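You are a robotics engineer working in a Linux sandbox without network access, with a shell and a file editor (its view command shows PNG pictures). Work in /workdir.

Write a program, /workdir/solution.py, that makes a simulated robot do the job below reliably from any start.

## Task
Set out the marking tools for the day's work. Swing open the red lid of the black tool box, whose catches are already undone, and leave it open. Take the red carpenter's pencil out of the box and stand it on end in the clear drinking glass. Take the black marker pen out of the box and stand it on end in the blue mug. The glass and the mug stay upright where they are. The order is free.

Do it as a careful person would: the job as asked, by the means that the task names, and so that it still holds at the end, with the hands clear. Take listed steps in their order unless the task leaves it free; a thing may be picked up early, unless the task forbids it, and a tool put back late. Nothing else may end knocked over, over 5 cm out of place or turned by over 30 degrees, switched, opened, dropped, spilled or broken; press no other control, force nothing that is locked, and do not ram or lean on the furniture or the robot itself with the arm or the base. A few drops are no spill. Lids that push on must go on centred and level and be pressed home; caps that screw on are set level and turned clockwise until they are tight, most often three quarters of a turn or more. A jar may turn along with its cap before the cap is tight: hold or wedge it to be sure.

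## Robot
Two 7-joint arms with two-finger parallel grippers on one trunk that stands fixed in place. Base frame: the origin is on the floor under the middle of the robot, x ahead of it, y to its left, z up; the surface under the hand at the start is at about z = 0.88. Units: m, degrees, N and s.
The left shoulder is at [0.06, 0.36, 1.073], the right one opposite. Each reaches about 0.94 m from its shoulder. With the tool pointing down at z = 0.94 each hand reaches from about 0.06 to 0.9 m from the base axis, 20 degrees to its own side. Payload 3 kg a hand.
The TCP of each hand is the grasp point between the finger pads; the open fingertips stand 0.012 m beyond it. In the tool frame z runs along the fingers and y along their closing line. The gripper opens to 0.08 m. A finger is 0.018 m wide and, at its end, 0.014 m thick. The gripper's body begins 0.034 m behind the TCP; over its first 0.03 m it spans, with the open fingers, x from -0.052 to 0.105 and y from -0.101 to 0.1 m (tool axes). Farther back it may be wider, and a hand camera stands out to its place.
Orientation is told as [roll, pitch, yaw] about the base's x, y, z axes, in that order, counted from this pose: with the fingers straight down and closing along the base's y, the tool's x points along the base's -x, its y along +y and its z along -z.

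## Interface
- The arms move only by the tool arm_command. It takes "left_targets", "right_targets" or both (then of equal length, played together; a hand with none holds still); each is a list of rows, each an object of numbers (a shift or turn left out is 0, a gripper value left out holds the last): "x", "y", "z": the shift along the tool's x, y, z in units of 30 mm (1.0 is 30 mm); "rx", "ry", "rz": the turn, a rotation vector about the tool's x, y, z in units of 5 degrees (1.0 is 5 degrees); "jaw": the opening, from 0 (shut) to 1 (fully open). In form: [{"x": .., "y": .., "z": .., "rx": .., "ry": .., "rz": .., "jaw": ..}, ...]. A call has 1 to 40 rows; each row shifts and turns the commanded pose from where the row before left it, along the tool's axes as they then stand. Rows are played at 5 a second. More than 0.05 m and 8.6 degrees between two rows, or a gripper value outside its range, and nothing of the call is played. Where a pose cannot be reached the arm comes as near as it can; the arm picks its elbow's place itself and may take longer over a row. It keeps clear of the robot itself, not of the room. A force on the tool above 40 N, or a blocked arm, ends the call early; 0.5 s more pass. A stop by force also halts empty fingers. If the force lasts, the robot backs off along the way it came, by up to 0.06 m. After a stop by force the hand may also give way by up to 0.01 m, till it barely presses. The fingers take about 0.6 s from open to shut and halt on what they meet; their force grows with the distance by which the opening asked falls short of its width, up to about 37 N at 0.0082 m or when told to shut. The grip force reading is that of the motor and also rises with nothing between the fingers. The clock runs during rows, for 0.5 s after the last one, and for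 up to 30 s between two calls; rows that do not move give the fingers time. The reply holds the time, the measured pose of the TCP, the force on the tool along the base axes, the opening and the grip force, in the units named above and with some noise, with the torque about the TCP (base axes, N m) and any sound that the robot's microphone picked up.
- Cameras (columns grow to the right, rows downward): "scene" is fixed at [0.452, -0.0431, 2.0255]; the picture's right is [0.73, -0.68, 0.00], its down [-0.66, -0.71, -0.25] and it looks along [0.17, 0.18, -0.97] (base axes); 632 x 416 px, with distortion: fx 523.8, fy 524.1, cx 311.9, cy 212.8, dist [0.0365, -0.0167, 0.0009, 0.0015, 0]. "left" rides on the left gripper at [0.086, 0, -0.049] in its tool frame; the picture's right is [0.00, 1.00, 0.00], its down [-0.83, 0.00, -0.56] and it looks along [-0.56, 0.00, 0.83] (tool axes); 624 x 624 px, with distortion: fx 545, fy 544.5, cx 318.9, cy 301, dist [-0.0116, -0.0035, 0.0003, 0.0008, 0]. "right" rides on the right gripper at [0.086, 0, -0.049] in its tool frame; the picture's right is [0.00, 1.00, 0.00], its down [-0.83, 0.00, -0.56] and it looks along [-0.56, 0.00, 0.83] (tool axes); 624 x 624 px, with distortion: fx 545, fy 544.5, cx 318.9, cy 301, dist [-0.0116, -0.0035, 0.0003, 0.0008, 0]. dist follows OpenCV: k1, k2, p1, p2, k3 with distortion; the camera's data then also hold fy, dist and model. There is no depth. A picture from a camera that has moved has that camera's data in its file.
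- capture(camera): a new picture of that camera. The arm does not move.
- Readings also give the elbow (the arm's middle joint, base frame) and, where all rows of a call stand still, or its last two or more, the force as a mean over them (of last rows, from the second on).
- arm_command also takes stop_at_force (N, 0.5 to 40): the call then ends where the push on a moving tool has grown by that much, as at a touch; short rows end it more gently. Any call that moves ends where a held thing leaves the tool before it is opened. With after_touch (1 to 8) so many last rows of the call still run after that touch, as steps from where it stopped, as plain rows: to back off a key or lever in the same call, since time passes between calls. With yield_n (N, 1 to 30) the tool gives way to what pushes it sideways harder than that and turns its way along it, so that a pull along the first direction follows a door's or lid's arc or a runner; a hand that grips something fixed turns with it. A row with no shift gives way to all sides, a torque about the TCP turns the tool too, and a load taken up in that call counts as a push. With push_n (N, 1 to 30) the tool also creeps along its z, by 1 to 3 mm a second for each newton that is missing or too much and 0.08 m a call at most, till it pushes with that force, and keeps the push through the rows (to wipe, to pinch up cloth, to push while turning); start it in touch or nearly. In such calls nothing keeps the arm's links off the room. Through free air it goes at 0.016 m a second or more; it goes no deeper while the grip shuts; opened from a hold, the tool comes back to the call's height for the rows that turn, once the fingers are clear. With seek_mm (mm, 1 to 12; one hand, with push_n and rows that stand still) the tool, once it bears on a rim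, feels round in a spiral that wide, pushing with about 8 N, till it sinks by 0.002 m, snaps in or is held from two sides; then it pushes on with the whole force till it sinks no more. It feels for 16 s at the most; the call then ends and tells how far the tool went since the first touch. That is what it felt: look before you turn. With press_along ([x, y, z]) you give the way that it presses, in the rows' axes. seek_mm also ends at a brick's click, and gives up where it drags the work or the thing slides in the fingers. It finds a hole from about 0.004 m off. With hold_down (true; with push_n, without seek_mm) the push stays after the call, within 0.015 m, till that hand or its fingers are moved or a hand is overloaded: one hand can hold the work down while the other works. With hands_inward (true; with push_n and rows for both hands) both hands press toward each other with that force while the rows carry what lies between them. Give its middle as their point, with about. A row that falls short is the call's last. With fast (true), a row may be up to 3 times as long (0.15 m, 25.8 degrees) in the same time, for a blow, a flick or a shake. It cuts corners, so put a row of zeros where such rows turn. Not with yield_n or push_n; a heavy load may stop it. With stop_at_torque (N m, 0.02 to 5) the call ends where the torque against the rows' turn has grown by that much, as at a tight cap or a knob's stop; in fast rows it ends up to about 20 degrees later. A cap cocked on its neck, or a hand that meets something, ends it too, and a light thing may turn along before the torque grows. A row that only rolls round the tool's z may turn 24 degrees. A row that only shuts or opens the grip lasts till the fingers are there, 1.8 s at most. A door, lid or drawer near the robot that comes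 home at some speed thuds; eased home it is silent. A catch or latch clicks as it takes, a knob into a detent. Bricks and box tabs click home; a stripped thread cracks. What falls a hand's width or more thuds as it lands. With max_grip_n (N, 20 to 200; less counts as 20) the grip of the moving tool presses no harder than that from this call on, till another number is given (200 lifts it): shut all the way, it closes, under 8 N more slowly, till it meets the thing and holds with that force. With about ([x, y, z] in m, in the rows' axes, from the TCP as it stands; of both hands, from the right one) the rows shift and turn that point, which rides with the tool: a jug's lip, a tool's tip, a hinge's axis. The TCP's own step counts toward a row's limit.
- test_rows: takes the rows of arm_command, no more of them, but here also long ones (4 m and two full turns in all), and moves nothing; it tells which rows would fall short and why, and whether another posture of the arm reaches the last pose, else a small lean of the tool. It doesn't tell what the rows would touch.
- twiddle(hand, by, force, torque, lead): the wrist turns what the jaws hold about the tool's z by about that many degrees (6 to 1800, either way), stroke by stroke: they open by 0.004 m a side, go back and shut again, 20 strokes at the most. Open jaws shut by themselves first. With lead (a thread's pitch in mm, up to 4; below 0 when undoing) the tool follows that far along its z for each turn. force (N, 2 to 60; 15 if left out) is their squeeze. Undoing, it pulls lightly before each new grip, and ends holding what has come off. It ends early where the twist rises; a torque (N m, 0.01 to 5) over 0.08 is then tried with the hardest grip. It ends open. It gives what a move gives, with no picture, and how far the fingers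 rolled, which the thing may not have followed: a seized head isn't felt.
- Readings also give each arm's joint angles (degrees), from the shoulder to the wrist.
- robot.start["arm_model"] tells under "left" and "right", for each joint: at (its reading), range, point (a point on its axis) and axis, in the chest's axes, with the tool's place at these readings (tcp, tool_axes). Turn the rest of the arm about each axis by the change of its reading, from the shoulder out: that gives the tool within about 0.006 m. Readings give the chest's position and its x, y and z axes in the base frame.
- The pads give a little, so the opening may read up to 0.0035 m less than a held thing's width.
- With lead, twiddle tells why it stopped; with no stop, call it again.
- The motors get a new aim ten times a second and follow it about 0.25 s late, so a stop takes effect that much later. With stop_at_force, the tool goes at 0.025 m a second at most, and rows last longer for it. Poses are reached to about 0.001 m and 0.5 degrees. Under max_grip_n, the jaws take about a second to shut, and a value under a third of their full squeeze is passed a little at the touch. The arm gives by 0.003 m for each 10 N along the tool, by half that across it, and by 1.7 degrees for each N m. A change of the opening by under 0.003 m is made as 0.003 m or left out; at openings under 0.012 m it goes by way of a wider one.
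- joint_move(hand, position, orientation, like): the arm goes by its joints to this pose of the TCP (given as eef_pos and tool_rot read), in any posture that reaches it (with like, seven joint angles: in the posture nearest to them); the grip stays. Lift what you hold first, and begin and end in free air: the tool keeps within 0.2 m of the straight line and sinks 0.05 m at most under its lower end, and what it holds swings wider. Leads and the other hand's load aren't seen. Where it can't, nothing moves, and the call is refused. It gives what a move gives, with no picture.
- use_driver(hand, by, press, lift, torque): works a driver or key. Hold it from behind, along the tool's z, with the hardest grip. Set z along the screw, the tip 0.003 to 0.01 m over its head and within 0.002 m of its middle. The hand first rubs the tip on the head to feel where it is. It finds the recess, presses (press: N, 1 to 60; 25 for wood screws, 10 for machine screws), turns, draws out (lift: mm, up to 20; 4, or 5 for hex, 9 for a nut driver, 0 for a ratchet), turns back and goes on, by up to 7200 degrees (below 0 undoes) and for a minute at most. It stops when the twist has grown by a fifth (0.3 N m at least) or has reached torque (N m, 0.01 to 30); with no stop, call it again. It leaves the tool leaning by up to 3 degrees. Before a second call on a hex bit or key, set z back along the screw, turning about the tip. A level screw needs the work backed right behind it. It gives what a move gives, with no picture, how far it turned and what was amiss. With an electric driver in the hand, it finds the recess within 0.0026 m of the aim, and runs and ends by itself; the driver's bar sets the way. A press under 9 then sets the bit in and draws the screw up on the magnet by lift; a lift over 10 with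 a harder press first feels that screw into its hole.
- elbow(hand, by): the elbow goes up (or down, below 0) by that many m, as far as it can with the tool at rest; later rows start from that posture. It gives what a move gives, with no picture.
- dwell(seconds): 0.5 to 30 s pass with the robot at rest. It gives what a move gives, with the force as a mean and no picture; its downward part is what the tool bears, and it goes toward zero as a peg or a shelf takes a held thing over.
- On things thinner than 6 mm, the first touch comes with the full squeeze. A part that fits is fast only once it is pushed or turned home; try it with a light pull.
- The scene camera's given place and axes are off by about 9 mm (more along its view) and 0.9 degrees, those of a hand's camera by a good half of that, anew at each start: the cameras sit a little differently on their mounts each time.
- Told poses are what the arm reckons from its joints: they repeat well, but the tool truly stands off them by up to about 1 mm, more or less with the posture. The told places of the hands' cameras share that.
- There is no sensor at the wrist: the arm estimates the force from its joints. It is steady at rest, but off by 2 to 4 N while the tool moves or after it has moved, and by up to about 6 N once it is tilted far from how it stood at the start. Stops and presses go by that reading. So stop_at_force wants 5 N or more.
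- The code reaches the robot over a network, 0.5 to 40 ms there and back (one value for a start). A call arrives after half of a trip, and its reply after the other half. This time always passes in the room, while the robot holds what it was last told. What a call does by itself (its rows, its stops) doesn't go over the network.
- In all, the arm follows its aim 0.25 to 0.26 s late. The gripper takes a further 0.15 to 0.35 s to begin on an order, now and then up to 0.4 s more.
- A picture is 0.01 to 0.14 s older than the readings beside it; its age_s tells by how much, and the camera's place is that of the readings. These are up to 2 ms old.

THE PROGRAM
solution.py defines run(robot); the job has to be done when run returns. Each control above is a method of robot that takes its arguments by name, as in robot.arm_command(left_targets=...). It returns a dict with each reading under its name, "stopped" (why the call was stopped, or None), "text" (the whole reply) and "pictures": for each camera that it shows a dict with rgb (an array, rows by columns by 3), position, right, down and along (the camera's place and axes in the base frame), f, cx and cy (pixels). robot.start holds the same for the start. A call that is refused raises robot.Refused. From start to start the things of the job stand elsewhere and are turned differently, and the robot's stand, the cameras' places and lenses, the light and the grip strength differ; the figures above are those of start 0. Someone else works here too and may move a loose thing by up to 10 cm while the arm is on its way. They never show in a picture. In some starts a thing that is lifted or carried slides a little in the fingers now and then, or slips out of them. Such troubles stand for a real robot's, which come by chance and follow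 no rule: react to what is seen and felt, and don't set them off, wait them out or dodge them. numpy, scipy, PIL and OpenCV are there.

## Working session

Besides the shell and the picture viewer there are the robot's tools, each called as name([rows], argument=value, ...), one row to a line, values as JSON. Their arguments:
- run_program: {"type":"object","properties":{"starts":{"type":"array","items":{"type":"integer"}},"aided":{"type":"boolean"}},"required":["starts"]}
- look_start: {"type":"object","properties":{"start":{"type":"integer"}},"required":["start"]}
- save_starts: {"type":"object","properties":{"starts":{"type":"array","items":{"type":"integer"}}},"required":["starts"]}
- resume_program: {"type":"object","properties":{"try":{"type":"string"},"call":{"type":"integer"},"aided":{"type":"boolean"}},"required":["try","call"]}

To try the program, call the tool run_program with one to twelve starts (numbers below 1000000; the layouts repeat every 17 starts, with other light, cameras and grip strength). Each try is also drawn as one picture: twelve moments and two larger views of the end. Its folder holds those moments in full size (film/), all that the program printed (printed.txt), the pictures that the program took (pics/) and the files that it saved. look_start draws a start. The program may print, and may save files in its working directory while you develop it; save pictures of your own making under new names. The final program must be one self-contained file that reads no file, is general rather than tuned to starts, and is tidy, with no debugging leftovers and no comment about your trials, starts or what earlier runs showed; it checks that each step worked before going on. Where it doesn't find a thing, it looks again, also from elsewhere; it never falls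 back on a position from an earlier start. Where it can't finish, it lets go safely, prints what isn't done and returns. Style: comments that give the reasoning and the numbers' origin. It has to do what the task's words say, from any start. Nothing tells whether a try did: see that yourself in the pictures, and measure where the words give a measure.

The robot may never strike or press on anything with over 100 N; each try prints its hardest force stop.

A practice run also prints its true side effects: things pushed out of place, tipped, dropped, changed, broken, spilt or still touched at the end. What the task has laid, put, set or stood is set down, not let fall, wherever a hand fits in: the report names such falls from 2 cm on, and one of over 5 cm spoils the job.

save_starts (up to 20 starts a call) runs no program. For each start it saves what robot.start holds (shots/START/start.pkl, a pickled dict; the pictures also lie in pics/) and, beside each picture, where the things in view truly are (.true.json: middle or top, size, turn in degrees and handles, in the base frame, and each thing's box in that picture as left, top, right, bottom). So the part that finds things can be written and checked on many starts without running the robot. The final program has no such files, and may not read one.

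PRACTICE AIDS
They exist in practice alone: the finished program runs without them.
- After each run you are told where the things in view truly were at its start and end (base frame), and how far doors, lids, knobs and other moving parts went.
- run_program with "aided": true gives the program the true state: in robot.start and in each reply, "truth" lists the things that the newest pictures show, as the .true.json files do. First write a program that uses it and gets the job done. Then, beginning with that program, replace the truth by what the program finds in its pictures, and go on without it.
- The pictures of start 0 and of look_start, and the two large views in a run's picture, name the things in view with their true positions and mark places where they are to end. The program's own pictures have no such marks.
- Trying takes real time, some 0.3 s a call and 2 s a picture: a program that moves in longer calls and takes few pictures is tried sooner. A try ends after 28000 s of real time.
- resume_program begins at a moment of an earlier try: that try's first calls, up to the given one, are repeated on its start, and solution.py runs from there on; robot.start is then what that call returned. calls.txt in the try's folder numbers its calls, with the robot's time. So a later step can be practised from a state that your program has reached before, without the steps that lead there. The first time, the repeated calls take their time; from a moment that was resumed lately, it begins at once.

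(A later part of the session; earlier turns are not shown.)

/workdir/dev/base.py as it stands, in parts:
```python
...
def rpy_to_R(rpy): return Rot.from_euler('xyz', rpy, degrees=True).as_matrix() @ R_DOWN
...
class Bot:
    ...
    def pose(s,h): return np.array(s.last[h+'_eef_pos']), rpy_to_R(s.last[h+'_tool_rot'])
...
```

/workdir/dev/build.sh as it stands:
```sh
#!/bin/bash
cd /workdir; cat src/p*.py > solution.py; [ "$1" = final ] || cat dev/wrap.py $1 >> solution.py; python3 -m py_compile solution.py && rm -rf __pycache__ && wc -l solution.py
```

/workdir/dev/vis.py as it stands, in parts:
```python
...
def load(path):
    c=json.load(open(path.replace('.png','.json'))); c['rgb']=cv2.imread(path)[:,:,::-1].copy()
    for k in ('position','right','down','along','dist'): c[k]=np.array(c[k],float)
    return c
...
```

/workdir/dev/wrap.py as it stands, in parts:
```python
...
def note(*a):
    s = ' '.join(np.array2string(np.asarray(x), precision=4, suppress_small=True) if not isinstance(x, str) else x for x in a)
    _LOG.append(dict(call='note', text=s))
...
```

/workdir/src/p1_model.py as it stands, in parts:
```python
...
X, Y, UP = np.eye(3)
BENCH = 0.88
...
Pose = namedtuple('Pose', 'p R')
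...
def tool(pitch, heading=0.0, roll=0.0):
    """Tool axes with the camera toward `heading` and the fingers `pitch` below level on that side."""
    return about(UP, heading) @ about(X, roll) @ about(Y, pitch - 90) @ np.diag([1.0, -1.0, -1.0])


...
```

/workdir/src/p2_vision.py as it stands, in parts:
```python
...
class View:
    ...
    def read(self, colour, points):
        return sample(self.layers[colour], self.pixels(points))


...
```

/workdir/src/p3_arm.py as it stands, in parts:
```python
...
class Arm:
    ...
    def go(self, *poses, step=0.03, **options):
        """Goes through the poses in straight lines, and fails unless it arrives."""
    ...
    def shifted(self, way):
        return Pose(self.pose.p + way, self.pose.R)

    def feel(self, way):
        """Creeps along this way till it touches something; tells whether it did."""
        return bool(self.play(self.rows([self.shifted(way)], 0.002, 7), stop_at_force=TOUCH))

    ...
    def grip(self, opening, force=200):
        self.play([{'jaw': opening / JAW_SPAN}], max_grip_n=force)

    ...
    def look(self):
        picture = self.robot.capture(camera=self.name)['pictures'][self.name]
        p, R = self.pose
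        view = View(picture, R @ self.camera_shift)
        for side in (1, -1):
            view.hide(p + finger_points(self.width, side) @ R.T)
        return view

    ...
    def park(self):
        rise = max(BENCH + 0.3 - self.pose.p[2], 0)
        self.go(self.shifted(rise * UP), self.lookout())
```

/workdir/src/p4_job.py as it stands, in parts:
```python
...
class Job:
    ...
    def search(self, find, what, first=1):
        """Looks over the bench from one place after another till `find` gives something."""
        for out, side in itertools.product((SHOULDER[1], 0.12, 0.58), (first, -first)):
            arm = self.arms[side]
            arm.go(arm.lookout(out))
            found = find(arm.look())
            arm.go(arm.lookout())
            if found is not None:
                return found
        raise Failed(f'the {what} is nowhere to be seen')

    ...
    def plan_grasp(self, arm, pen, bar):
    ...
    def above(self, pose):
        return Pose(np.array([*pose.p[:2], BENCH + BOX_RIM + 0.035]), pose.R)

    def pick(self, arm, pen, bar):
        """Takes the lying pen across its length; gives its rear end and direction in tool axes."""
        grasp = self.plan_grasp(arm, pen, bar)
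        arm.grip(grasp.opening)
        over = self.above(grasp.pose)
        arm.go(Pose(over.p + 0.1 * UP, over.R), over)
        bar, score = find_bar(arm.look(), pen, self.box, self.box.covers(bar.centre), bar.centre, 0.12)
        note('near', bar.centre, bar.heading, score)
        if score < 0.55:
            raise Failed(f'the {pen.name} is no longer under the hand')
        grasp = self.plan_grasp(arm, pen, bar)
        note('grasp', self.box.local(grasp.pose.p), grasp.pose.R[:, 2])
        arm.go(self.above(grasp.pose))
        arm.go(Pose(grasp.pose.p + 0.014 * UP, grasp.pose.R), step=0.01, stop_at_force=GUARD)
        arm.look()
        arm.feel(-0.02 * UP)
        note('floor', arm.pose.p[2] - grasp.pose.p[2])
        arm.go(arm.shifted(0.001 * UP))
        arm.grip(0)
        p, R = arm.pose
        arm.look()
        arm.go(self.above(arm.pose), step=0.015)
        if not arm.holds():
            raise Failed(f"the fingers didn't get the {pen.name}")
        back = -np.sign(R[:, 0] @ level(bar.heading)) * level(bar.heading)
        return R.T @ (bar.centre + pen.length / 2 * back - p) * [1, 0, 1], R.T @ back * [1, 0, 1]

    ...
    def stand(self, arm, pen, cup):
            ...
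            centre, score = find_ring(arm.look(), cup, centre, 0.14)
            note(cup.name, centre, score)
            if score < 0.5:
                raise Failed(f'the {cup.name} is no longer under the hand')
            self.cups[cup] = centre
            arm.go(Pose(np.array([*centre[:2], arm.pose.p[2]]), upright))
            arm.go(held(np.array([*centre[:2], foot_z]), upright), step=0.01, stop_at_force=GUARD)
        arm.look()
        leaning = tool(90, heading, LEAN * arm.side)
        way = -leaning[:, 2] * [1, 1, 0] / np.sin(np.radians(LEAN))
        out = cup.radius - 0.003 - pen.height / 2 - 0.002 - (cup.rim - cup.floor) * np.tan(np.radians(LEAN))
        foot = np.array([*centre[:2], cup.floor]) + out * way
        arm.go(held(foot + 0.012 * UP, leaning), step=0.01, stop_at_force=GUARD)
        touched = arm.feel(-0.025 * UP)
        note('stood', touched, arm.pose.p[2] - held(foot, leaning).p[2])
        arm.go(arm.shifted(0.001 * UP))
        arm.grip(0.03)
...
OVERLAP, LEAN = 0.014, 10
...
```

View /workdir/view/a.png

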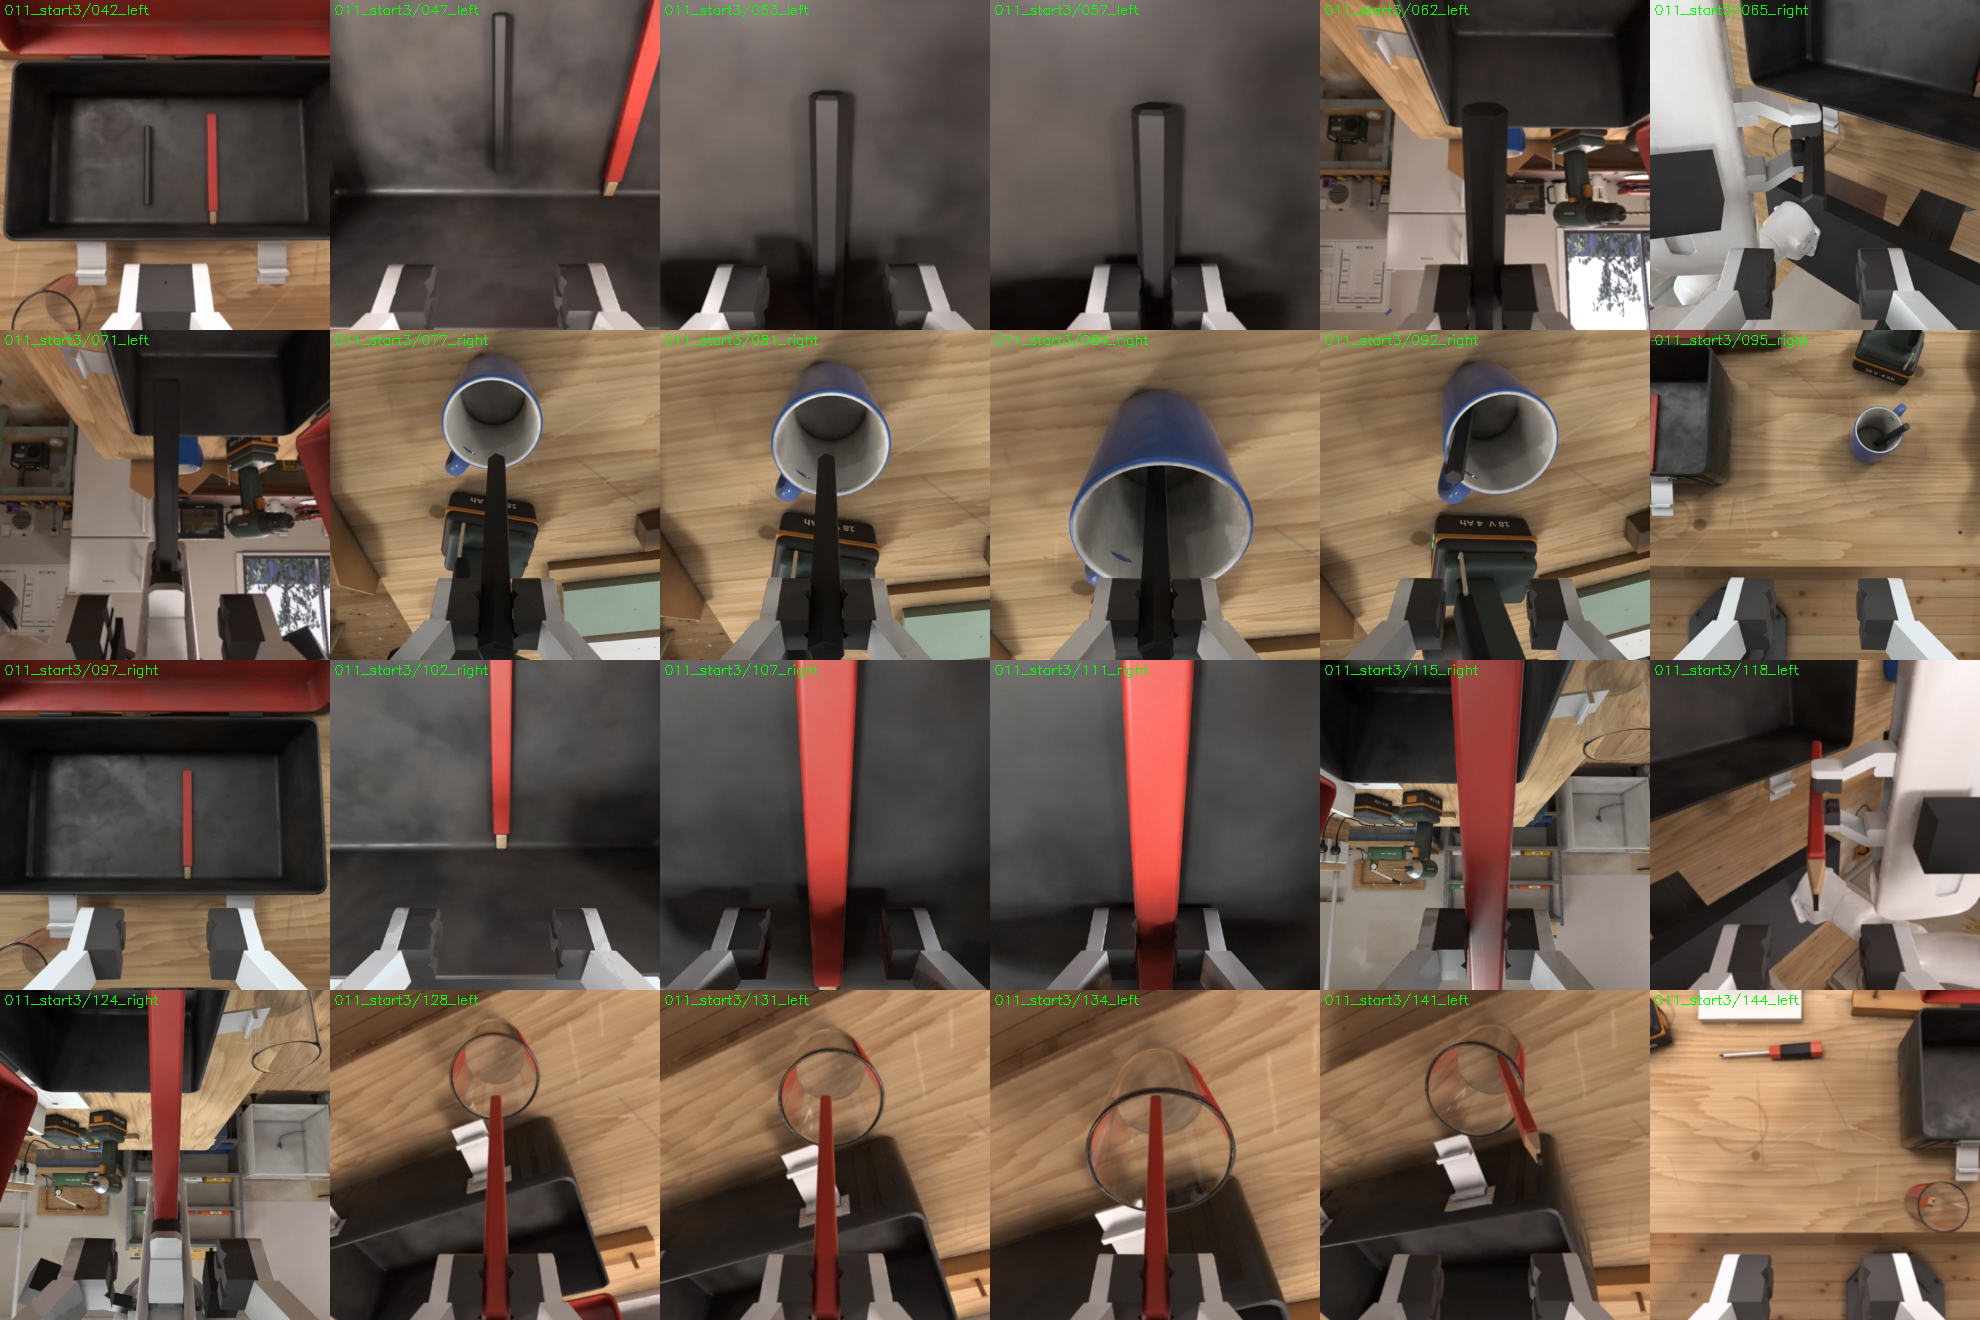

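```bash
cd /workdir/dev; python3 - <<'E'
p='/workdir/src/p4_job.py'; s=open(p).read()
i=s.index("        leaning = tool(90, heading"); j=s.index("        arm.look()\n        arm.park()\n        arm.look()")
s=s[:i]+'''        touched = arm.feel(-0.035 * UP)
        note('stood', touched, arm.pose.p[2] - (pen.length - OVERLAP) - cup.floor)
        arm.go(arm.shifted(0.001 * UP))
        arm.grip(0.03)
        arm.go(arm.shifted(0.1 * UP), step=0.01)
'''+s[j:]
s=s.replace('''        grasp = self.plan_grasp(arm, pen, bar)
        arm.grip(grasp.opening)
        over = self.above(grasp.pose)
        arm.go(Pose(over.p + 0.1 * UP, over.R), over)
''','''        arm.go(Pose(np.array([bar.centre[0] - 0.045, bar.centre[1], BENCH + 0.2]), tool(56)))
''').replace('''        arm.go(self.above(grasp.pose))
        arm.go(Pose(grasp''','''        arm.grip(grasp.opening)
        arm.go(self.above(grasp.pose))
        arm.go(Pose(grasp''')
open(p,'w').write(s)
E
cat > rep.py <<'E'
import sys,pickle,glob,re,numpy as np
from base import rpy_to_R
np.set_printoptions(precision=1,suppress=True,linewidth=220)
N={'marker pen':'M','carpenter pencil':'P','mug':'mug','tumbler':'glass','tool box':'box'}
for d in sorted(glob.glob(f'/workdir/runs/{sys.argv[1]}*'),key=lambda s:(s.split('/')[-1][:3],int(s.split('start')[-1]))):
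    L=pickle.load(open(d+'/log.pkl','rb')); last={}; st={}; rel={}; n=0; out=[]; box=None
    for e in L:
        if e['call']=='note':
            if len(sys.argv)>2 and re.match(sys.argv[2],e['text']): out.append('#'+re.sub(r'\s+',' ',e['text']))
            continue
        r=e['reply']; n+=e['call']!='start'; st.update({k:v for k,v in r.items() if k!='truth'})
        w=([x for x in e.get('where',[]) if x not in('play','go','<lambda>','run','<module>','grip','feel','look')]+[''])[0]
        if r.get('stopped') and not ('feel' in e['where'] and 'as was asked' in r['stopped']): out.append(f'\n    {n} {w} STOP {r["stopped"][:110]}')
        for t in r.get('truth',[]):
            if t['name']=='tool box lid' and box is None: box=np.array(t['pivot'])-[.106,0,.124]
            if t['name'] not in N: continue
            k=N[t['name']]; c=np.array(t['centre']); held=None
            if k in 'MP':
                for h in('left','right'):
                    q=rpy_to_R(st[h+'_tool_rot']).T@(c-st[h+'_eef_pos'])
                    if .004<st[h+'_width']<.018 and np.linalg.norm(q)<.09:
                        held=h
                        if (k,h) in rel and np.linalg.norm(q-rel[k,h])>.002: out.append(f'\n    {n} {w} SLIDE {k} {h} {rel[k,h]*1e3}->{q*1e3} tilt {t["tilt"]}')
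                        rel[k,h]=q
                    else: rel.pop((k,h),None)
            if k in last and not held and np.linalg.norm(c-last[k]['centre'])>.006 and not (k in'MP' and w=='stand' and c[2]>.93):
                out.append(f'\n    {n} {w} MOVE {k} {(np.array(last[k]["centre"])-box)*1e3}->{(c-box)*1e3} yaw {last[k]["yaw"]}->{t["yaw"]} tilt {t["tilt"]}')
            last[k]=t
    fin=[]
    for k,cup in(('M','mug'),('P','glass')):
        if k in last and cup in last:
            c=np.array(last[cup]['centre']); a=np.radians(last[cup]['yaw'])
            if cup=='mug': c=c-.019*np.array([np.cos(a),np.sin(a),0])
            fin.append(f'{k} off {np.linalg.norm((last[k]["centre"]-c)[:2])*1e3:.0f} z {last[k]["foot_top_z"]} tilt {last[k]["tilt"]}')
    print(d.split('/')[-1],*fin,*out)
E
./build.sh; python3 rep.py 011
```

```text
698 solution.py
011_start3 M off 25 z [0.887, 1.007] tilt 100 P off 30 z [0.892, 1.04] tilt 104
```

run_program(starts=[17,18,19,21,22,23,24,25,26,27,28,29], aided=true)

```text
start 17: the program ran to its end; ended at 218 s after 114 calls; force stops 0; side effects: none; picture: runs/012_start17/film.png
truly, at the start (base frame, m): tool box lid middle [0.727, 0.1, 1.044], turned to -0.0 degrees (shut 0.0, open 105.0); tumbler middle [0.6, 0.432, 0.926], turned 143.0 degrees; mug middle [0.639, -0.284, 0.927], turned 168.0 degrees
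truly, at the end (base frame, m): tool box lid middle [0.902, 0.105, 1.099], turned to 105.0 degrees (shut 0.0, open 105.0); carpenter pencil middle [0.595, 0.434, 0.967], turned -173.0 degrees; tumbler middle [0.6, 0.432, 0.926], turned 143.0 degrees; marker pen middle [0.657, -0.292, 0.947], turned -38.0 degrees; mug middle [0.639, -0.284, 0.927], turned 168.0 degrees; left tool box catch middle [0.603, 0.218, 0.96], turned to 100.0 degrees (shut 0.0, open 100.0); bench drill direction switch middle [0.868, -0.394, 1.067], slid to 0.004 (shut -0.004, open 0.004); bench drill chuck middle [0.9, -0.317, 1.096], turned to -0.0 degrees (shut 0.0, open 360.0); bench drill middle [0.869, -0.401, 1.032], turned 70.0 degrees
truly, parts that move: tool box lid turns from 0 (shut) to 105 (open) degrees: -0 at the start, -0 to 105 on the way, 105 at the end; left tool box catch turns from 0 (shut) to 100 (open) degrees: 100 at the start, 100 to 100 on the way, 100 at the end; bench drill direction switch slides from -4 (shut) to 4 (open) mm: 4 at the start, 4 to 4 on the way, 4 at the end; bench drill chuck turns from 0 (shut) to 360 (open) degrees: -0 at the start, -0 to -0 on the way, -0 at the end; right tool box catch turns from 0 (shut) to 100 (open) degrees: 100 at the start, 100 to 100 on the way, 100 at the end; dowel slides from 0 (shut) to 14 (open) mm: 0 at the start, 0 to 0 on the way, 0 at the end; first old screw head turns from 0 (shut) to 360 (open) degrees: 0 at the start, 0 to 0 on the way, 0 at the end; bench drill trigger slides from 0 (shut) to 7 (open) mm: -0 at the start, -0 to -0 on the way, -0 at the end

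start 18: the program ran to its end; ended at 143 s after 77 calls; force stops 0; side effects: none; picture: runs/012_start18/film.png
truly, at the start (base frame, m): tool box lid middle [0.727, 0.05, 1.044], turned to -0.0 degrees (shut 0.0, open 105.0); tumbler middle [0.691, 0.548, 0.926], turned 8.0 degrees; mug middle [0.684, -0.451, 0.927], turned 45.0 degrees
truly, at the end (base frame, m): tool box lid middle [0.901, 0.057, 1.099], turned to 105.0 degrees (shut 0.0, open 105.0); carpenter pencil middle [0.723, 0.009, 0.888], turned 179.0 degrees; tumbler middle [0.691, 0.548, 0.926], turned 8.0 degrees; marker pen middle [0.706, 0.033, 0.89], turned 178.0 degrees; mug middle [0.684, -0.451, 0.927], turned 45.0 degrees; bench drill chuck middle [0.9, -0.367, 1.096], turned to -0.0 degrees (shut 0.0, open 360.0); right tool box catch middle [0.6, -0.051, 0.96], turned to 100.0 degrees (shut 0.0, open 100.0); first old screw head middle [0.917, -0.19, 0.915], turned to 0.0 degrees (shut 0.0, open 360.0); bench drill middle [0.869, -0.451, 1.032], turned 70.0 degrees; old batten middle [0.91, -0.09, 0.897], turned 94.0 degrees; tool box middle [0.729, 0.059, 0.941], turned -91.0 degrees; battery middle [0.872, -0.445, 0.909], turned 70.0 degrees; left tool box catch middle [0.602, 0.173, 0.96], turned to 100.0 degrees (shut 0.0, open 100.0); drawer front middle [1.08, -0.17, 0.906], turned 91.0 degrees
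truly, parts that move: tool box lid turns from 0 (shut) to 105 (open) degrees: -0 at the start, -0 to 105 on the way, 105 at the end; left tool box catch turns from 0 (shut) to 100 (open) degrees: 100 at the start, 100 to 100 on the way, 100 at the end; bench drill direction switch slides from -4 (shut) to 4 (open) mm: 4 at the start, 4 to 4 on the way, 4 at the end; bench drill chuck turns from 0 (shut) to 360 (open) degrees: -0 at the start, -0 to -0 on the way, -0 at the end; right tool box catch turns from 0 (shut) to 100 (open) degrees: 100 at the start, 100 to 100 on the way, 100 at the end; dowel slides from 0 (shut) to 14 (open) mm: 0 at the start, 0 to 0 on the way, 0 at the end; first old screw head turns from 0 (shut) to 360 (open) degrees: 0 at the start, 0 to 0 on the way, 0 at the end
the fingers didn't get the marker
the fingers didn't get the marker
the left arm fell short of its pose
ed: the left arm fell short of its pose

During handling of the above exception, another exception occurred:

Traceback (most recent call last):
  File "solution.py", line 694, in run
    _run(_Spy(robot))
    ~~~~^^^^^^^^^^^^^
  File "solution.py", line 668, in run
    arm.park()
    ~~~~~~~~^^
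  File "solution.py", line 407, in park
    self.go(self.shifted(rise * UP), self.lookout())
    ~~~~~~~^^^^^^^^^^^^^^^^^^^^^^^^^^^^^^^^^^^^^^^^^
  File "solution.py", line 356, in go
    raise Failed(f'the {self.name} arm fell short of its pose')
<run_path>.Failed: the left arm fell short of its pose

start 19: the program ran to its end; ended at 218 s after 108 calls; force stops 0; side effects: none; picture: runs/012_start19/film.png
truly, at the start (base frame, m): tool box lid middle [0.727, 0.05, 1.044], turned to -0.0 degrees (shut 0.0, open 105.0); tumbler middle [0.567, 0.582, 0.926], turned 64.0 degrees; mug middle [0.692, -0.323, 0.927], turned 35.0 degrees; right tool box catch middle [0.602, -0.062, 0.96], turned to 100.0 degrees (shut 0.0, open 100.0)
truly, at the end (base frame, m): 
truly, parts that move: tool box lid turns from 0 (shut) to 105 (open) degrees: -0 at the start, -0 to 105 on the way, 105 at the end; right tool box catch turns from 0 (shut) to 100 (open) degrees: 100 at the start, 100 to 100 on the way, 100 at the end; left tool box catch turns from 0 (shut) to 100 (open) degrees: 100 at the start, 100 to 100 on the way, 100 at the end; bench drill chuck turns from 0 (shut) to 360 (open) degrees: -0 at the start, -0 to -0 on the way, -0 at the end; dowel slides from 0 (shut) to 14 (open) mm: 0 at the start, 0 to 0 on the way, 0 at the end; first old screw head turns from 0 (shut) to 360 (open) degrees: 0 at the start, 0 to 0 on the way, 0 at the end; bench impact driver chuck turns from 0 (shut) to 360 (open) degrees: -0 at the start, -0 to -0 on the way, -0 at the end; bench impact driver trigger slides from 0 (shut) to 7 (open) mm: -0 at the start, -0 to -0 on the way, -0 at the end
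the fingers didn't get the marker
the left hand has no room to take the marker
the left hand has no room to take the marker
the left arm was stopped in row 14 (left hand): the held thing left the tool; the commanded pose is now the measured one
the right arm fell short of its pose
: the right arm fell short of its pose

During handling of the above exception, another exception occurred:

Traceback (most recent call last):
  File "solution.py", line 694, in run
    _run(_Spy(robot))
    ~~~~^^^^^^^^^^^^^
  File "solution.py", line 668, in run
    arm.park()
    ~~~~~~~~^^
  File "solution.py", line 407, in park
    self.go(self.shifted(rise * UP), self.lookout())
    ~~~~~~~^^^^^^^^^^^^^^^^^^^^^^^^^^^^^^^^^^^^^^^^^
  File "solution.py", line 356, in go
    raise Failed(f'the {self.name} arm fell short of its pose')
<run_path>.Failed: the right arm fell short of its pose

start 21: the program ran to its end; ended at 150 s after 72 calls; force stops 0; side effects: marker is still touched; picture: runs/012_start21/film.png
truly, at the start (base frame, m): tool box lid middle [0.777, 0.05, 1.044], turned to -0.0 degrees (shut 0.0, open 105.0); tumbler middle [0.634, 0.505, 0.926], turned -56.0 degrees; mug middle [0.755, -0.366, 0.927], turned -97.0 degrees
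truly, at the end (base frame, m): tool box lid middle [0.952, 0.053, 1.099], turned to 105.0 degrees (shut 0.0, open 105.0); carpenter pencil middle [0.774, 0.004, 0.888], turned 180.0 degrees; tumbler middle [0.634, 0.505, 0.926], turned -56.0 degrees; marker pen middle [0.561, -0.359, 1.294], turned 180.0 degrees; mug middle [0.755, -0.366, 0.927], turned -97.0 degrees; right tool box catch middle [0.651, -0.056, 0.96], turned to 100.0 degrees (shut 0.0, open 100.0); bench drill chuck middle [0.95, -0.367, 1.096], turned to -0.0 degrees (shut 0.0, open 360.0); tool box middle [0.779, 0.055, 0.941], turned -91.0 degrees; first old screw head middle [0.967, -0.19, 0.915], turned to 0.0 degrees (shut 0.0, open 360.0); old batten middle [0.96, -0.09, 0.897], turned 94.0 degrees; bench drill middle [0.919, -0.451, 1.032], turned 70.0 degrees; left tool box catch middle [0.653, 0.168, 0.96], turned to 100.0 degrees (shut 0.0, open 100.0); battery middle [0.922, -0.445, 0.909], turned 70.0 degrees
truly, parts that move: tool box lid turns from 0 (shut) to 105 (open) degrees: -0 at the start, -0 to 105 on the way, 105 at the end; left tool box catch turns from 0 (shut) to 100 (open) degrees: 100 at the start, 100 to 100 on the way, 100 at the end; right tool box catch turns from 0 (shut) to 100 (open) degrees: 100 at the start, 100 to 100 on the way, 100 at the end; bench drill chuck turns from 0 (shut) to 360 (open) degrees: -0 at the start, -0 to -0 on the way, -0 at the end; bench drill trigger slides from 0 (shut) to 7 (open) mm: -0 at the start, -0 to -0 on the way, -0 at the end; bench drill direction switch slides from -4 (shut) to 4 (open) mm: 4 at the start, 4 to 4 on the way, 4 at the end; first old screw head turns from 0 (shut) to 360 (open) degrees: 0 at the start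, 0 to 0 on the way, 0 at the end
the right arm fell short of its pose
the left arm fell short of its pose
ed: the left arm fell short of its pose

During handling of the above exception, another exception occurred:

Traceback (most recent call last):
  File "solution.py", line 694, in run
    _run(_Spy(robot))
    ~~~~^^^^^^^^^^^^^
  File "solution.py", line 668, in run
    arm.park()
    ~~~~~~~~^^
  File "solution.py", line 407, in park
    self.go(self.shifted(rise * UP), self.lookout())
    ~~~~~~~^^^^^^^^^^^^^^^^^^^^^^^^^^^^^^^^^^^^^^^^^
  File "solution.py", line 356, in go
    raise Failed(f'the {self.name} arm fell short of its pose')
<run_path>.Failed: the left arm fell short of its pose

start 22: the program ran to its end; ended at 219 s after 114 calls; force stops 0; side effects: none; picture: runs/012_start22/film.png
truly, at the start (base frame, m): tool box lid middle [0.727, 0.05, 1.044], turned to -0.0 degrees (shut 0.0, open 105.0); tumbler middle [0.652, 0.339, 0.926], turned -65.0 degrees; mug middle [0.664, -0.31, 0.927], turned -21.0 degrees
truly, at the end (base frame, m): tool box lid middle [0.903, 0.057, 1.099], turned to 105.0 degrees (shut 0.0, open 105.0); carpenter pencil middle [0.651, 0.337, 0.967], turned -92.0 degrees; tumbler middle [0.652, 0.339, 0.926], turned -65.0 degrees; marker pen middle [0.645, -0.302, 0.947], turned -175.0 degrees; mug middle [0.664, -0.31, 0.927], turned -21.0 degrees; left tool box catch middle [0.603, 0.169, 0.96], turned to 100.0 degrees (shut 0.0, open 100.0); bench drill chuck middle [0.9, -0.367, 1.096], turned to -0.0 degrees (shut 0.0, open 360.0)
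truly, parts that move: tool box lid turns from 0 (shut) to 105 (open) degrees: -0 at the start, -0 to 105 on the way, 105 at the end; left tool box catch turns from 0 (shut) to 100 (open) degrees: 100 at the start, 100 to 100 on the way, 100 at the end; bench drill chuck turns from 0 (shut) to 360 (open) degrees: -0 at the start, -0 to -0 on the way, -0 at the end; right tool box catch turns from 0 (shut) to 100 (open) degrees: 100 at the start, 100 to 100 on the way, 100 at the end; dowel slides from 0 (shut) to 14 (open) mm: 0 at the start, 0 to 0 on the way, 0 at the end; first old screw head turns from 0 (shut) to 360 (open) degrees: 0 at the start, 0 to 0 on the way, 0 at the end; bench drill direction switch slides from -4 (shut) to 4 (open) mm: 4 at the start, 4 to 4 on the way, 4 at the end; bench drill trigger slides from 0 (shut) to 7 (open) mm: -0 at the start, -0 to -0 on the way, -0 at the end

start 23: the program ran to its end; ended at 152 s after 72 calls; force stops 0; side effects: marker is still touched; picture: runs/012_start23/film.png
truly, at the start (base frame, m): tool box lid middle [0.777, 0.05, 1.044], turned to -0.0 degrees (shut 0.0, open 105.0); tumbler middle [0.699, 0.401, 0.926], turned -130.0 degrees; mug middle [0.767, -0.399, 0.927], turned -62.0 degrees
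truly, at the end (base frame, m): tool box lid middle [0.953, 0.057, 1.099], turned to 105.0 degrees (shut 0.0, open 105.0); carpenter pencil middle [0.776, 0.006, 0.888], turned -180.0 degrees; tumbler middle [0.699, 0.401, 0.926], turned -130.0 degrees; marker pen middle [0.56, -0.361, 1.294], turned 180.0 degrees; mug middle [0.767, -0.399, 0.927], turned -62.0 degrees; right tool box catch middle [0.653, -0.056, 0.96], turned to 100.0 degrees (shut 0.0, open 100.0); bench drill chuck middle [0.95, -0.367, 1.096], turned to -0.0 degrees (shut 0.0, open 360.0); tool box middle [0.781, 0.056, 0.941], turned -90.0 degrees; first old screw head middle [0.967, -0.189, 0.915], turned to 0.0 degrees (shut 0.0, open 360.0); old batten middle [0.96, -0.09, 0.897], turned 94.0 degrees; bench drill middle [0.92, -0.451, 1.032], turned 70.0 degrees; left tool box catch middle [0.653, 0.168, 0.96], turned to 100.0 degrees (shut 0.0, open 100.0); battery middle [0.922, -0.445, 0.909], turned 70.0 degrees
truly, parts that move: tool box lid turns from 0 (shut) to 105 (open) degrees: -0 at the start, -0 to 105 on the way, 105 at the end; left tool box catch turns from 0 (shut) to 100 (open) degrees: 100 at the start, 100 to 100 on the way, 100 at the end; right tool box catch turns from 0 (shut) to 100 (open) degrees: 100 at the start, 100 to 100 on the way, 100 at the end; dowel slides from 0 (shut) to 14 (open) mm: 0 at the start, 0 to 0 on the way, 0 at the end; bench drill chuck turns from 0 (shut) to 360 (open) degrees: -0 at the start, -0 to -0 on the way, -0 at the end; bench drill trigger slides from 0 (shut) to 7 (open) mm: -0 at the start, -0 to -0 on the way, -0 at the end; bench drill direction switch slides from -4 (shut) to 4 (open) mm: 4 at the start, 4 to 4 on the way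, 4 at the end; first old screw head turns from 0 (shut) to 360 (open) degrees: 0 at the start, 0 to 0 on the way, 0 at the end
the right arm fell short of its pose
the left arm fell short of its pose
ed: the left arm fell short of its pose

During handling of the above exception, another exception occurred:

Traceback (most recent call last):
  File "solution.py", line 694, in run
    _run(_Spy(robot))
    ~~~~^^^^^^^^^^^^^
  File "solution.py", line 668, in run
    arm.park()
    ~~~~~~~~^^
  File "solution.py", line 407, in park
    self.go(self.shifted(rise * UP), self.lookout())
    ~~~~~~~^^^^^^^^^^^^^^^^^^^^^^^^^^^^^^^^^^^^^^^^^
  File "solution.py", line 356, in go
    raise Failed(f'the {self.name} arm fell short of its pose')
<run_path>.Failed: the left arm fell short of its pose

start 24: the program ran to its end; ended at 226 s after 114 calls; force stops 0; side effects: none; picture: runs/012_start24/film.png
truly, at the start (base frame, m): tool box lid middle [0.727, 0.05, 1.044], turned to -0.0 degrees (shut 0.0, open 105.0); tumbler middle [0.711, 0.462, 0.926], turned 135.0 degrees; mug middle [0.726, -0.474, 0.927], turned 28.0 degrees; right tool box catch middle [0.602, -0.062, 0.96], turned to 100.0 degrees (shut 0.0, open 100.0)
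truly, at the end (base frame, m): tool box lid middle [0.903, 0.057, 1.099], turned to 105.0 degrees (shut 0.0, open 105.0); carpenter pencil middle [0.711, 0.463, 0.967], turned -171.0 degrees; tumbler middle [0.711, 0.462, 0.926], turned 135.0 degrees; marker pen middle [0.708, -0.481, 0.947], turned -11.0 degrees; mug middle [0.726, -0.474, 0.927], turned 28.0 degrees; left tool box catch middle [0.604, 0.172, 0.96], turned to 100.0 degrees (shut 0.0, open 100.0); bench drill chuck middle [0.9, -0.367, 1.096], turned to -0.0 degrees (shut 0.0, open 360.0)
truly, parts that move: tool box lid turns from 0 (shut) to 105 (open) degrees: -0 at the start, -0 to 105 on the way, 105 at the end; right tool box catch turns from 0 (shut) to 100 (open) degrees: 100 at the start, 100 to 100 on the way, 100 at the end; left tool box catch turns from 0 (shut) to 100 (open) degrees: 100 at the start, 100 to 100 on the way, 100 at the end; bench drill chuck turns from 0 (shut) to 360 (open) degrees: -0 at the start, -0 to -0 on the way, -0 at the end; dowel slides from 0 (shut) to 14 (open) mm: 0 at the start, 0 to 0 on the way, 0 at the end; first old screw head turns from 0 (shut) to 360 (open) degrees: 0 at the start, 0 to 0 on the way, 0 at the end; bench drill direction switch slides from -4 (shut) to 4 (open) mm: 4 at the start, 4 to 4 on the way, 4 at the end; bench drill trigger slides from 0 (shut) to 7 (open) mm: -0 at the start, -0 to -0 on the way, -0 at the end

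start 25: the program ran to its end; ended at 221 s after 114 calls; force stops 0; side effects: none; picture: runs/012_start25/film.png
truly, at the start (base frame, m): tool box lid middle [0.727, 0.1, 1.044], turned to -0.0 degrees (shut 0.0, open 105.0); tumbler middle [0.545, 0.588, 0.926], turned -104.0 degrees; mug middle [0.615, -0.18, 0.927], turned 23.0 degrees
truly, at the end (base frame, m): tool box lid middle [0.903, 0.11, 1.099], turned to 105.0 degrees (shut 0.0, open 105.0); carpenter pencil middle [0.541, 0.584, 0.967], turned -9.0 degrees; tumbler middle [0.545, 0.588, 0.926], turned -104.0 degrees; marker pen middle [0.6, -0.186, 0.947], turned -72.0 degrees; mug middle [0.615, -0.18, 0.927], turned 23.0 degrees; left tool box catch middle [0.604, 0.225, 0.96], turned to 100.0 degrees (shut 0.0, open 100.0); bench drill chuck middle [0.9, -0.317, 1.096], turned to -0.0 degrees (shut 0.0, open 360.0); bench drill middle [0.87, -0.401, 1.032], turned 70.0 degrees
truly, parts that move: tool box lid turns from 0 (shut) to 105 (open) degrees: -0 at the start, -0 to 105 on the way, 105 at the end; left tool box catch turns from 0 (shut) to 100 (open) degrees: 100 at the start, 100 to 100 on the way, 100 at the end; bench drill chuck turns from 0 (shut) to 360 (open) degrees: -0 at the start, -0 to -0 on the way, -0 at the end; right tool box catch turns from 0 (shut) to 100 (open) degrees: 100 at the start, 100 to 100 on the way, 100 at the end; dowel slides from 0 (shut) to 14 (open) mm: 0 at the start, 0 to 0 on the way, 0 at the end; first old screw head turns from 0 (shut) to 360 (open) degrees: 0 at the start, 0 to 0 on the way, 0 at the end; bench drill direction switch slides from -4 (shut) to 4 (open) mm: 4 at the start, 4 to 4 on the way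, 4 at the end; bench drill trigger slides from 0 (shut) to 7 (open) mm: -0 at the start, -0 to -0 on the way, -0 at the end

start 26: the program ran to its end; ended at 222 s after 114 calls; force stops 0; side effects: none; picture: runs/012_start26/film.png
truly, at the start (base frame, m): tool box lid middle [0.727, 0.05, 1.044], turned to -0.0 degrees (shut 0.0, open 105.0); tumbler middle [0.571, 0.34, 0.926], turned 135.0 degrees; mug middle [0.727, -0.396, 0.927], turned -120.0 degrees
truly, at the end (base frame, m): tool box lid middle [0.902, 0.063, 1.099], turned to 105.0 degrees (shut 0.0, open 105.0); carpenter pencil middle [0.568, 0.339, 0.967], turned 61.0 degrees; tumbler middle [0.571, 0.34, 0.926], turned 135.0 degrees; marker pen middle [0.735, -0.381, 0.947], turned 178.0 degrees; mug middle [0.727, -0.396, 0.927], turned -120.0 degrees; left tool box catch middle [0.603, 0.177, 0.96], turned to 100.0 degrees (shut 0.0, open 100.0); bench drill direction switch middle [0.868, -0.444, 1.067], slid to 0.004 (shut -0.004, open 0.004); bench drill chuck middle [0.9, -0.367, 1.096], turned to -0.0 degrees (shut 0.0, open 360.0)
truly, parts that move: tool box lid turns from 0 (shut) to 105 (open) degrees: -0 at the start, -0 to 105 on the way, 105 at the end; left tool box catch turns from 0 (shut) to 100 (open) degrees: 100 at the start, 100 to 100 on the way, 100 at the end; bench drill direction switch slides from -4 (shut) to 4 (open) mm: 4 at the start, 4 to 4 on the way, 4 at the end; bench drill chuck turns from 0 (shut) to 360 (open) degrees: -0 at the start, -0 to -0 on the way, -0 at the end; right tool box catch turns from 0 (shut) to 100 (open) degrees: 100 at the start, 100 to 100 on the way, 100 at the end; dowel slides from 0 (shut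) to 14 (open) mm: 0 at the start, 0 to 0 on the way, 0 at the end; first old screw head turns from 0 (shut) to 360 (open) degrees: 0 at the start, 0 to 0 on the way, 0 at the end; bench drill trigger slides from 0 (shut) to 7 (open) mm: -0 at the start, -0 to -0 on the way, -0 at the end

start 27: the program ran to its end; ended at 220 s after 114 calls; force stops 0; side effects: none; picture: runs/012_start27/film.png
truly, at the start (base frame, m): tool box lid middle [0.727, -0.05, 1.044], turned to -0.0 degrees (shut 0.0, open 105.0); tumbler middle [0.619, 0.373, 0.926], turned 71.0 degrees; mug middle [0.673, -0.333, 0.927], turned 101.0 degrees
truly, at the end (base frame, m): tool box lid middle [0.904, -0.047, 1.099], turned to 105.0 degrees (shut 0.0, open 105.0); carpenter pencil middle [0.616, 0.375, 0.967], turned 1.0 degrees; tumbler middle [0.619, 0.373, 0.926], turned 71.0 degrees; marker pen middle [0.675, -0.352, 0.947], turned 79.0 degrees; mug middle [0.673, -0.333, 0.927], turned 101.0 degrees; right tool box catch middle [0.604, -0.158, 0.96], turned to 100.0 degrees (shut 0.0, open 100.0)
truly, parts that move: tool box lid turns from 0 (shut) to 105 (open) degrees: -0 at the start, -0 to 105 on the way, 105 at the end; right tool box catch turns from 0 (shut) to 100 (open) degrees: 100 at the start, 100 to 100 on the way, 100 at the end; bench drill chuck turns from 0 (shut) to 360 (open) degrees: -0 at the start, -0 to -0 on the way, -0 at the end; left tool box catch turns from 0 (shut) to 100 (open) degrees: 100 at the start, 100 to 100 on the way, 100 at the end; cam lock turns from 0 (shut) to 180 (open) degrees: 0 at the start, 0 to 0 on the way, 0 at the end; bench drill trigger slides from 0 (shut) to 7 (open) mm: -0 at the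 start, -0 to -0 on the way, -0 at the end; bench drill direction switch slides from -4 (shut) to 4 (open) mm: 4 at the start, 4 to 4 on the way, 4 at the end; first old screw head turns from 0 (shut) to 360 (open) degrees: 0 at the start, 0 to 0 on the way, 0 at the end

start 28: the program ran to its end; ended at 219 s after 114 calls; force stops 0; side effects: none; picture: runs/012_start28/film.png
truly, at the start (base frame, m): tool box lid middle [0.727, 0.1, 1.044], turned to -0.0 degrees (shut 0.0, open 105.0); tumbler middle [0.707, 0.379, 0.926], turned -160.0 degrees; mug middle [0.54, -0.186, 0.927], turned 20.0 degrees; left tool box catch middle [0.602, 0.212, 0.96], turned to 100.0 degrees (shut 0.0, open 100.0)
truly, at the end (base frame, m): tool box lid middle [0.901, 0.11, 1.099], turned to 105.0 degrees (shut 0.0, open 105.0); carpenter pencil middle [0.707, 0.38, 0.967], turned -178.0 degrees; tumbler middle [0.707, 0.379, 0.926], turned -160.0 degrees; marker pen middle [0.522, -0.191, 0.947], turned 65.0 degrees; mug middle [0.54, -0.186, 0.927], turned 20.0 degrees; left tool box catch middle [0.602, 0.225, 0.96], turned to 100.0 degrees (shut 0.0, open 100.0); bench drill direction switch middle [0.868, -0.394, 1.067], slid to 0.004 (shut -0.004, open 0.004); bench drill chuck middle [0.9, -0.317, 1.096], turned to -0.0 degrees (shut 0.0, open 360.0); bench drill middle [0.869, -0.401, 1.032], turned 70.0 degrees
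truly, parts that move: tool box lid turns from 0 (shut) to 105 (open) degrees: -0 at the start, -0 to 105 on the way, 105 at the end; left tool box catch turns from 0 (shut) to 100 (open) degrees: 100 at the start, 100 to 100 on the way, 100 at the end; bench drill direction switch slides from -4 (shut) to 4 (open) mm: 4 at the start, 4 to 4 on the way, 4 at the end; bench drill chuck turns from 0 (shut) to 360 (open) degrees: -0 at the start, -0 to -0 on the way, -0 at the end; bench drill trigger slides from 0 (shut) to 7 (open) mm: -0 at the start, -0 to -0 on the way, -0 at the end; right tool box catch turns from 0 (shut) to 100 (open) degrees: 100 at the start, 100 to 100 on the way, 100 at the end; dowel slides from 0 (shut) to 14 (open) mm: 0 at the start, 0 to 0 on the way, 0 at the end; first old screw head turns from 0 (shut) to 360 (open) degrees: 0 at the start, 0 to 0 on the way, 0 at the end

start 29: the program ran to its end; ended at 113 s after 63 calls; force stops 0; side effects: marker is still touched; picture: runs/012_start29/film.png
truly, at the start (base frame, m): tool box lid middle [0.777, 0.1, 1.044], turned to -0.0 degrees (shut 0.0, open 105.0); tumbler middle [0.698, 0.493, 0.926], turned 114.0 degrees; mug middle [0.681, -0.292, 0.927], turned -91.0 degrees
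truly, at the end (base frame, m): tool box lid middle [0.952, 0.108, 1.099], turned to 105.0 degrees (shut 0.0, open 105.0); carpenter pencil middle [0.774, 0.06, 0.888], turned 179.0 degrees; tumbler middle [0.698, 0.493, 0.926], turned 114.0 degrees; marker pen middle [0.747, -0.005, 1.092], turned -92.0 degrees; mug middle [0.681, -0.292, 0.927], turned -91.0 degrees; right tool box catch middle [0.65, 0.001, 0.96], turned to 100.0 degrees (shut 0.0, open 100.0); tool box middle [0.78, 0.111, 0.941], turned -91.0 degrees; left tool box catch middle [0.654, 0.225, 0.96], turned to 100.0 degrees (shut 0.0, open 100.0); second old screw head middle [0.953, 0.06, 0.915], turned to -0.0 degrees (shut 0.0, open 360.0); old batten middle [0.96, -0.04, 0.897], turned 94.0 degrees; bench drill chuck middle [0.95, -0.317, 1.096], turned to -0.0 degrees (shut 0.0, open 360.0); bench drill trigger middle [0.929, -0.375, 1.05], slid to -0.0 (shut 0.0, open 0.007); bench drill direction switch middle [0.918, -0.394, 1.067], slid to 0.004 (shut -0.004, open 0.004); dowelled rail middle [0.96, 0.27, 0.896], turned 87.0 degrees; bench drill middle [0.919, -0.401, 1.032], turned 70.0 degrees
truly, parts that move: tool box lid turns from 0 (shut) to 105 (open) degrees: -0 at the start, -0 to 105 on the way, 105 at the end; left tool box catch turns from 0 (shut) to 100 (open) degrees: 100 at the start, 100 to 100 on the way, 100 at the end; right tool box catch turns from 0 (shut) to 100 (open) degrees: 100 at the start, 100 to 100 on the way, 100 at the end; dowel slides from 0 (shut) to 14 (open) mm: 0 at the start, 0 to 0 on the way, 0 at the end; cam lock turns from 0 (shut) to 180 (open) degrees: 0 at the start, 0 to 0 on the way, 0 at the end; bench drill chuck turns from 0 (shut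) to 360 (open) degrees: -0 at the start, -0 to -0 on the way, -0 at the end; bench drill trigger slides from 0 (shut) to 7 (open) mm: -0 at the start, -0 to -0 on the way, -0 at the end; bench drill direction switch slides from -4 (shut) to 4 (open) mm: 4 at the start, 4 to 4 on the way, 4 at the end
the right arm fell short of its pose
: the right arm fell short of its pose

During handling of the above exception, another exception occurred:

Traceback (most recent call last):
  File "solution.py", line 694, in run
    _run(_Spy(robot))
    ~~~~^^^^^^^^^^^^^
  File "solution.py", line 668, in run
    arm.park()
    ~~~~~~~~^^
  File "solution.py", line 407, in park
    self.go(self.shifted(rise * UP), self.lookout())
    ~~~~~~~^^^^^^^^^^^^^^^^^^^^^^^^^^^^^^^^^^^^^^^^^
  File "solution.py", line 356, in go
    raise Failed(f'the {self.name} arm fell short of its pose')
<run_path>.Failed: the right arm fell short of its pose
```

```bash
cd /workdir/dev; python3 rep.py 012 'lid \[|stood' | cut -c1-330
```

```text
012_start17 M off 4 z [0.887, 1.007] tilt 90 P off 5 z [0.892, 1.042] tilt 90 #lid [ 0.7344 0.1007 -0.0616] 0.7808 #lid [ 0.7311 0.1038 -0.0996] 0.9214 #stood True -0.0003 #stood True 0.0006
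012_start18 M off 499 z [0.882, 0.897] tilt 67 P off 540 z [0.884, 0.892] tilt 0 #lid [ 0.7282 0.0504 -0.4384] 0.9164 #lid [ 0.73 0.0574 -0.3689] 0.8279 
    40 pick MOVE M [-11.  57.  10.]->[-24. -13.  10.] yaw 179.0->178.0 tilt 23
012_start19 M off 508 z [0.882, 0.897] tilt 23 P off 212 z [0.88, 1.03] tilt 100 #lid [ 0.7289 0.0505 -0.2638] 0.9141 #lid [ 0.7298 0.0551 -0.1984] 0.9514 
    40 pick MOVE M [-10.  56.  10.]->[ 24. 118.  10.] yaw 179.0->-179.0 tilt 23 
    93 stand STOP stopped in row 14 (left hand): the held thing left the tool; the commanded pose is now the measured one
012_start21 M off 197 z [1.243, 1.345] tilt 76 P off 520 z [0.884, 0.892] tilt 0 #lid [ 0.7791 0.05 -0.3821] 0.769 #lid [ 0.7794 0.0538 -0.3283] 0.7969 
    47 hand_over SLIDE M left [-1.8  0.9 10. ]->[-1.3 -0.1 12. ] tilt 58
012_start22 M off 2 z [0.887, 1.007] tilt 90 P off 2 z [0.892, 1.042] tilt 89 #lid [0.732 0.0513 0.3734] 0.9309 #lid [0.7317 0.0535 0.4286] 0.8947 #stood True -0.0003 #stood True -0.0011
012_start23 M off 199 z [1.243, 1.345] tilt 76 P off 402 z [0.884, 0.892] tilt 0 #lid [0.7809 0.0529 0.4426] 0.8963 #lid [0.7812 0.0537 0.6281] 0.8629
012_start24 M off 2 z [0.887, 1.007] tilt 90 P off 1 z [0.892, 1.042] tilt 90 #lid [ 0.7285 0.0519 -0.0311] 0.8103 #lid [ 0.729 0.0556 -0.0276] 0.8992 #stood True -0.0002 #stood True 0.0022
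012_start25 M off 3 z [0.887, 1.007] tilt 90 P off 6 z [0.892, 1.042] tilt 90 #lid [0.7311 0.104 0.3118] 0.8505 #lid [0.7309 0.1078 0.2845] 0.8889 #stood True -0.0017 
    87 pick SLIDE P right [12.4  0.   9.2]->[12.5  0.4 11.6] tilt 2 #stood True 0.0001
012_start26 M off 2 z [0.887, 1.007] tilt 90 P off 3 z [0.892, 1.042] tilt 90 #lid [0.7347 0.0544 0.8148] 0.8665 #lid [0.732 0.0587 0.5738] 0.9338 
    47 hand_over SLIDE M left [-4.1  0.1  8.7]->[-3.   0.6 10.5] tilt 58 #stood True -0.0013 #stood True -0.0014
012_start27 M off 2 z [0.887, 1.007] tilt 90 P off 4 z [0.892, 1.042] tilt 90 #lid [ 0.7305 -0.0505 0.351 ] 0.7917 #lid [ 0.731 -0.0467 0.1712] 0.68 #stood True -0.0012 #stood True -0.0012
012_start28 M off 2 z [0.887, 1.007] tilt 90 P off 1 z [0.892, 1.042] tilt 90 #lid [0.7317 0.1021 0.288 ] 0.7341 #lid [ 0.7296 0.108 -0.1323] 0.8281 #stood True 0.0003 
    88 hand_over SLIDE P right [13.5  0.  10.4]->[13.4 -0.4 12.5] tilt 48 #stood True -0.0006
012_start29 M off 276 z [1.032, 1.153] tilt 98 P off 440 z [0.884, 0.892] tilt 0 #lid [ 0.7781 0.1028 -0.1493] 0.8571 #lid [ 0.7793 0.1087 -0.2392] 0.8786
```

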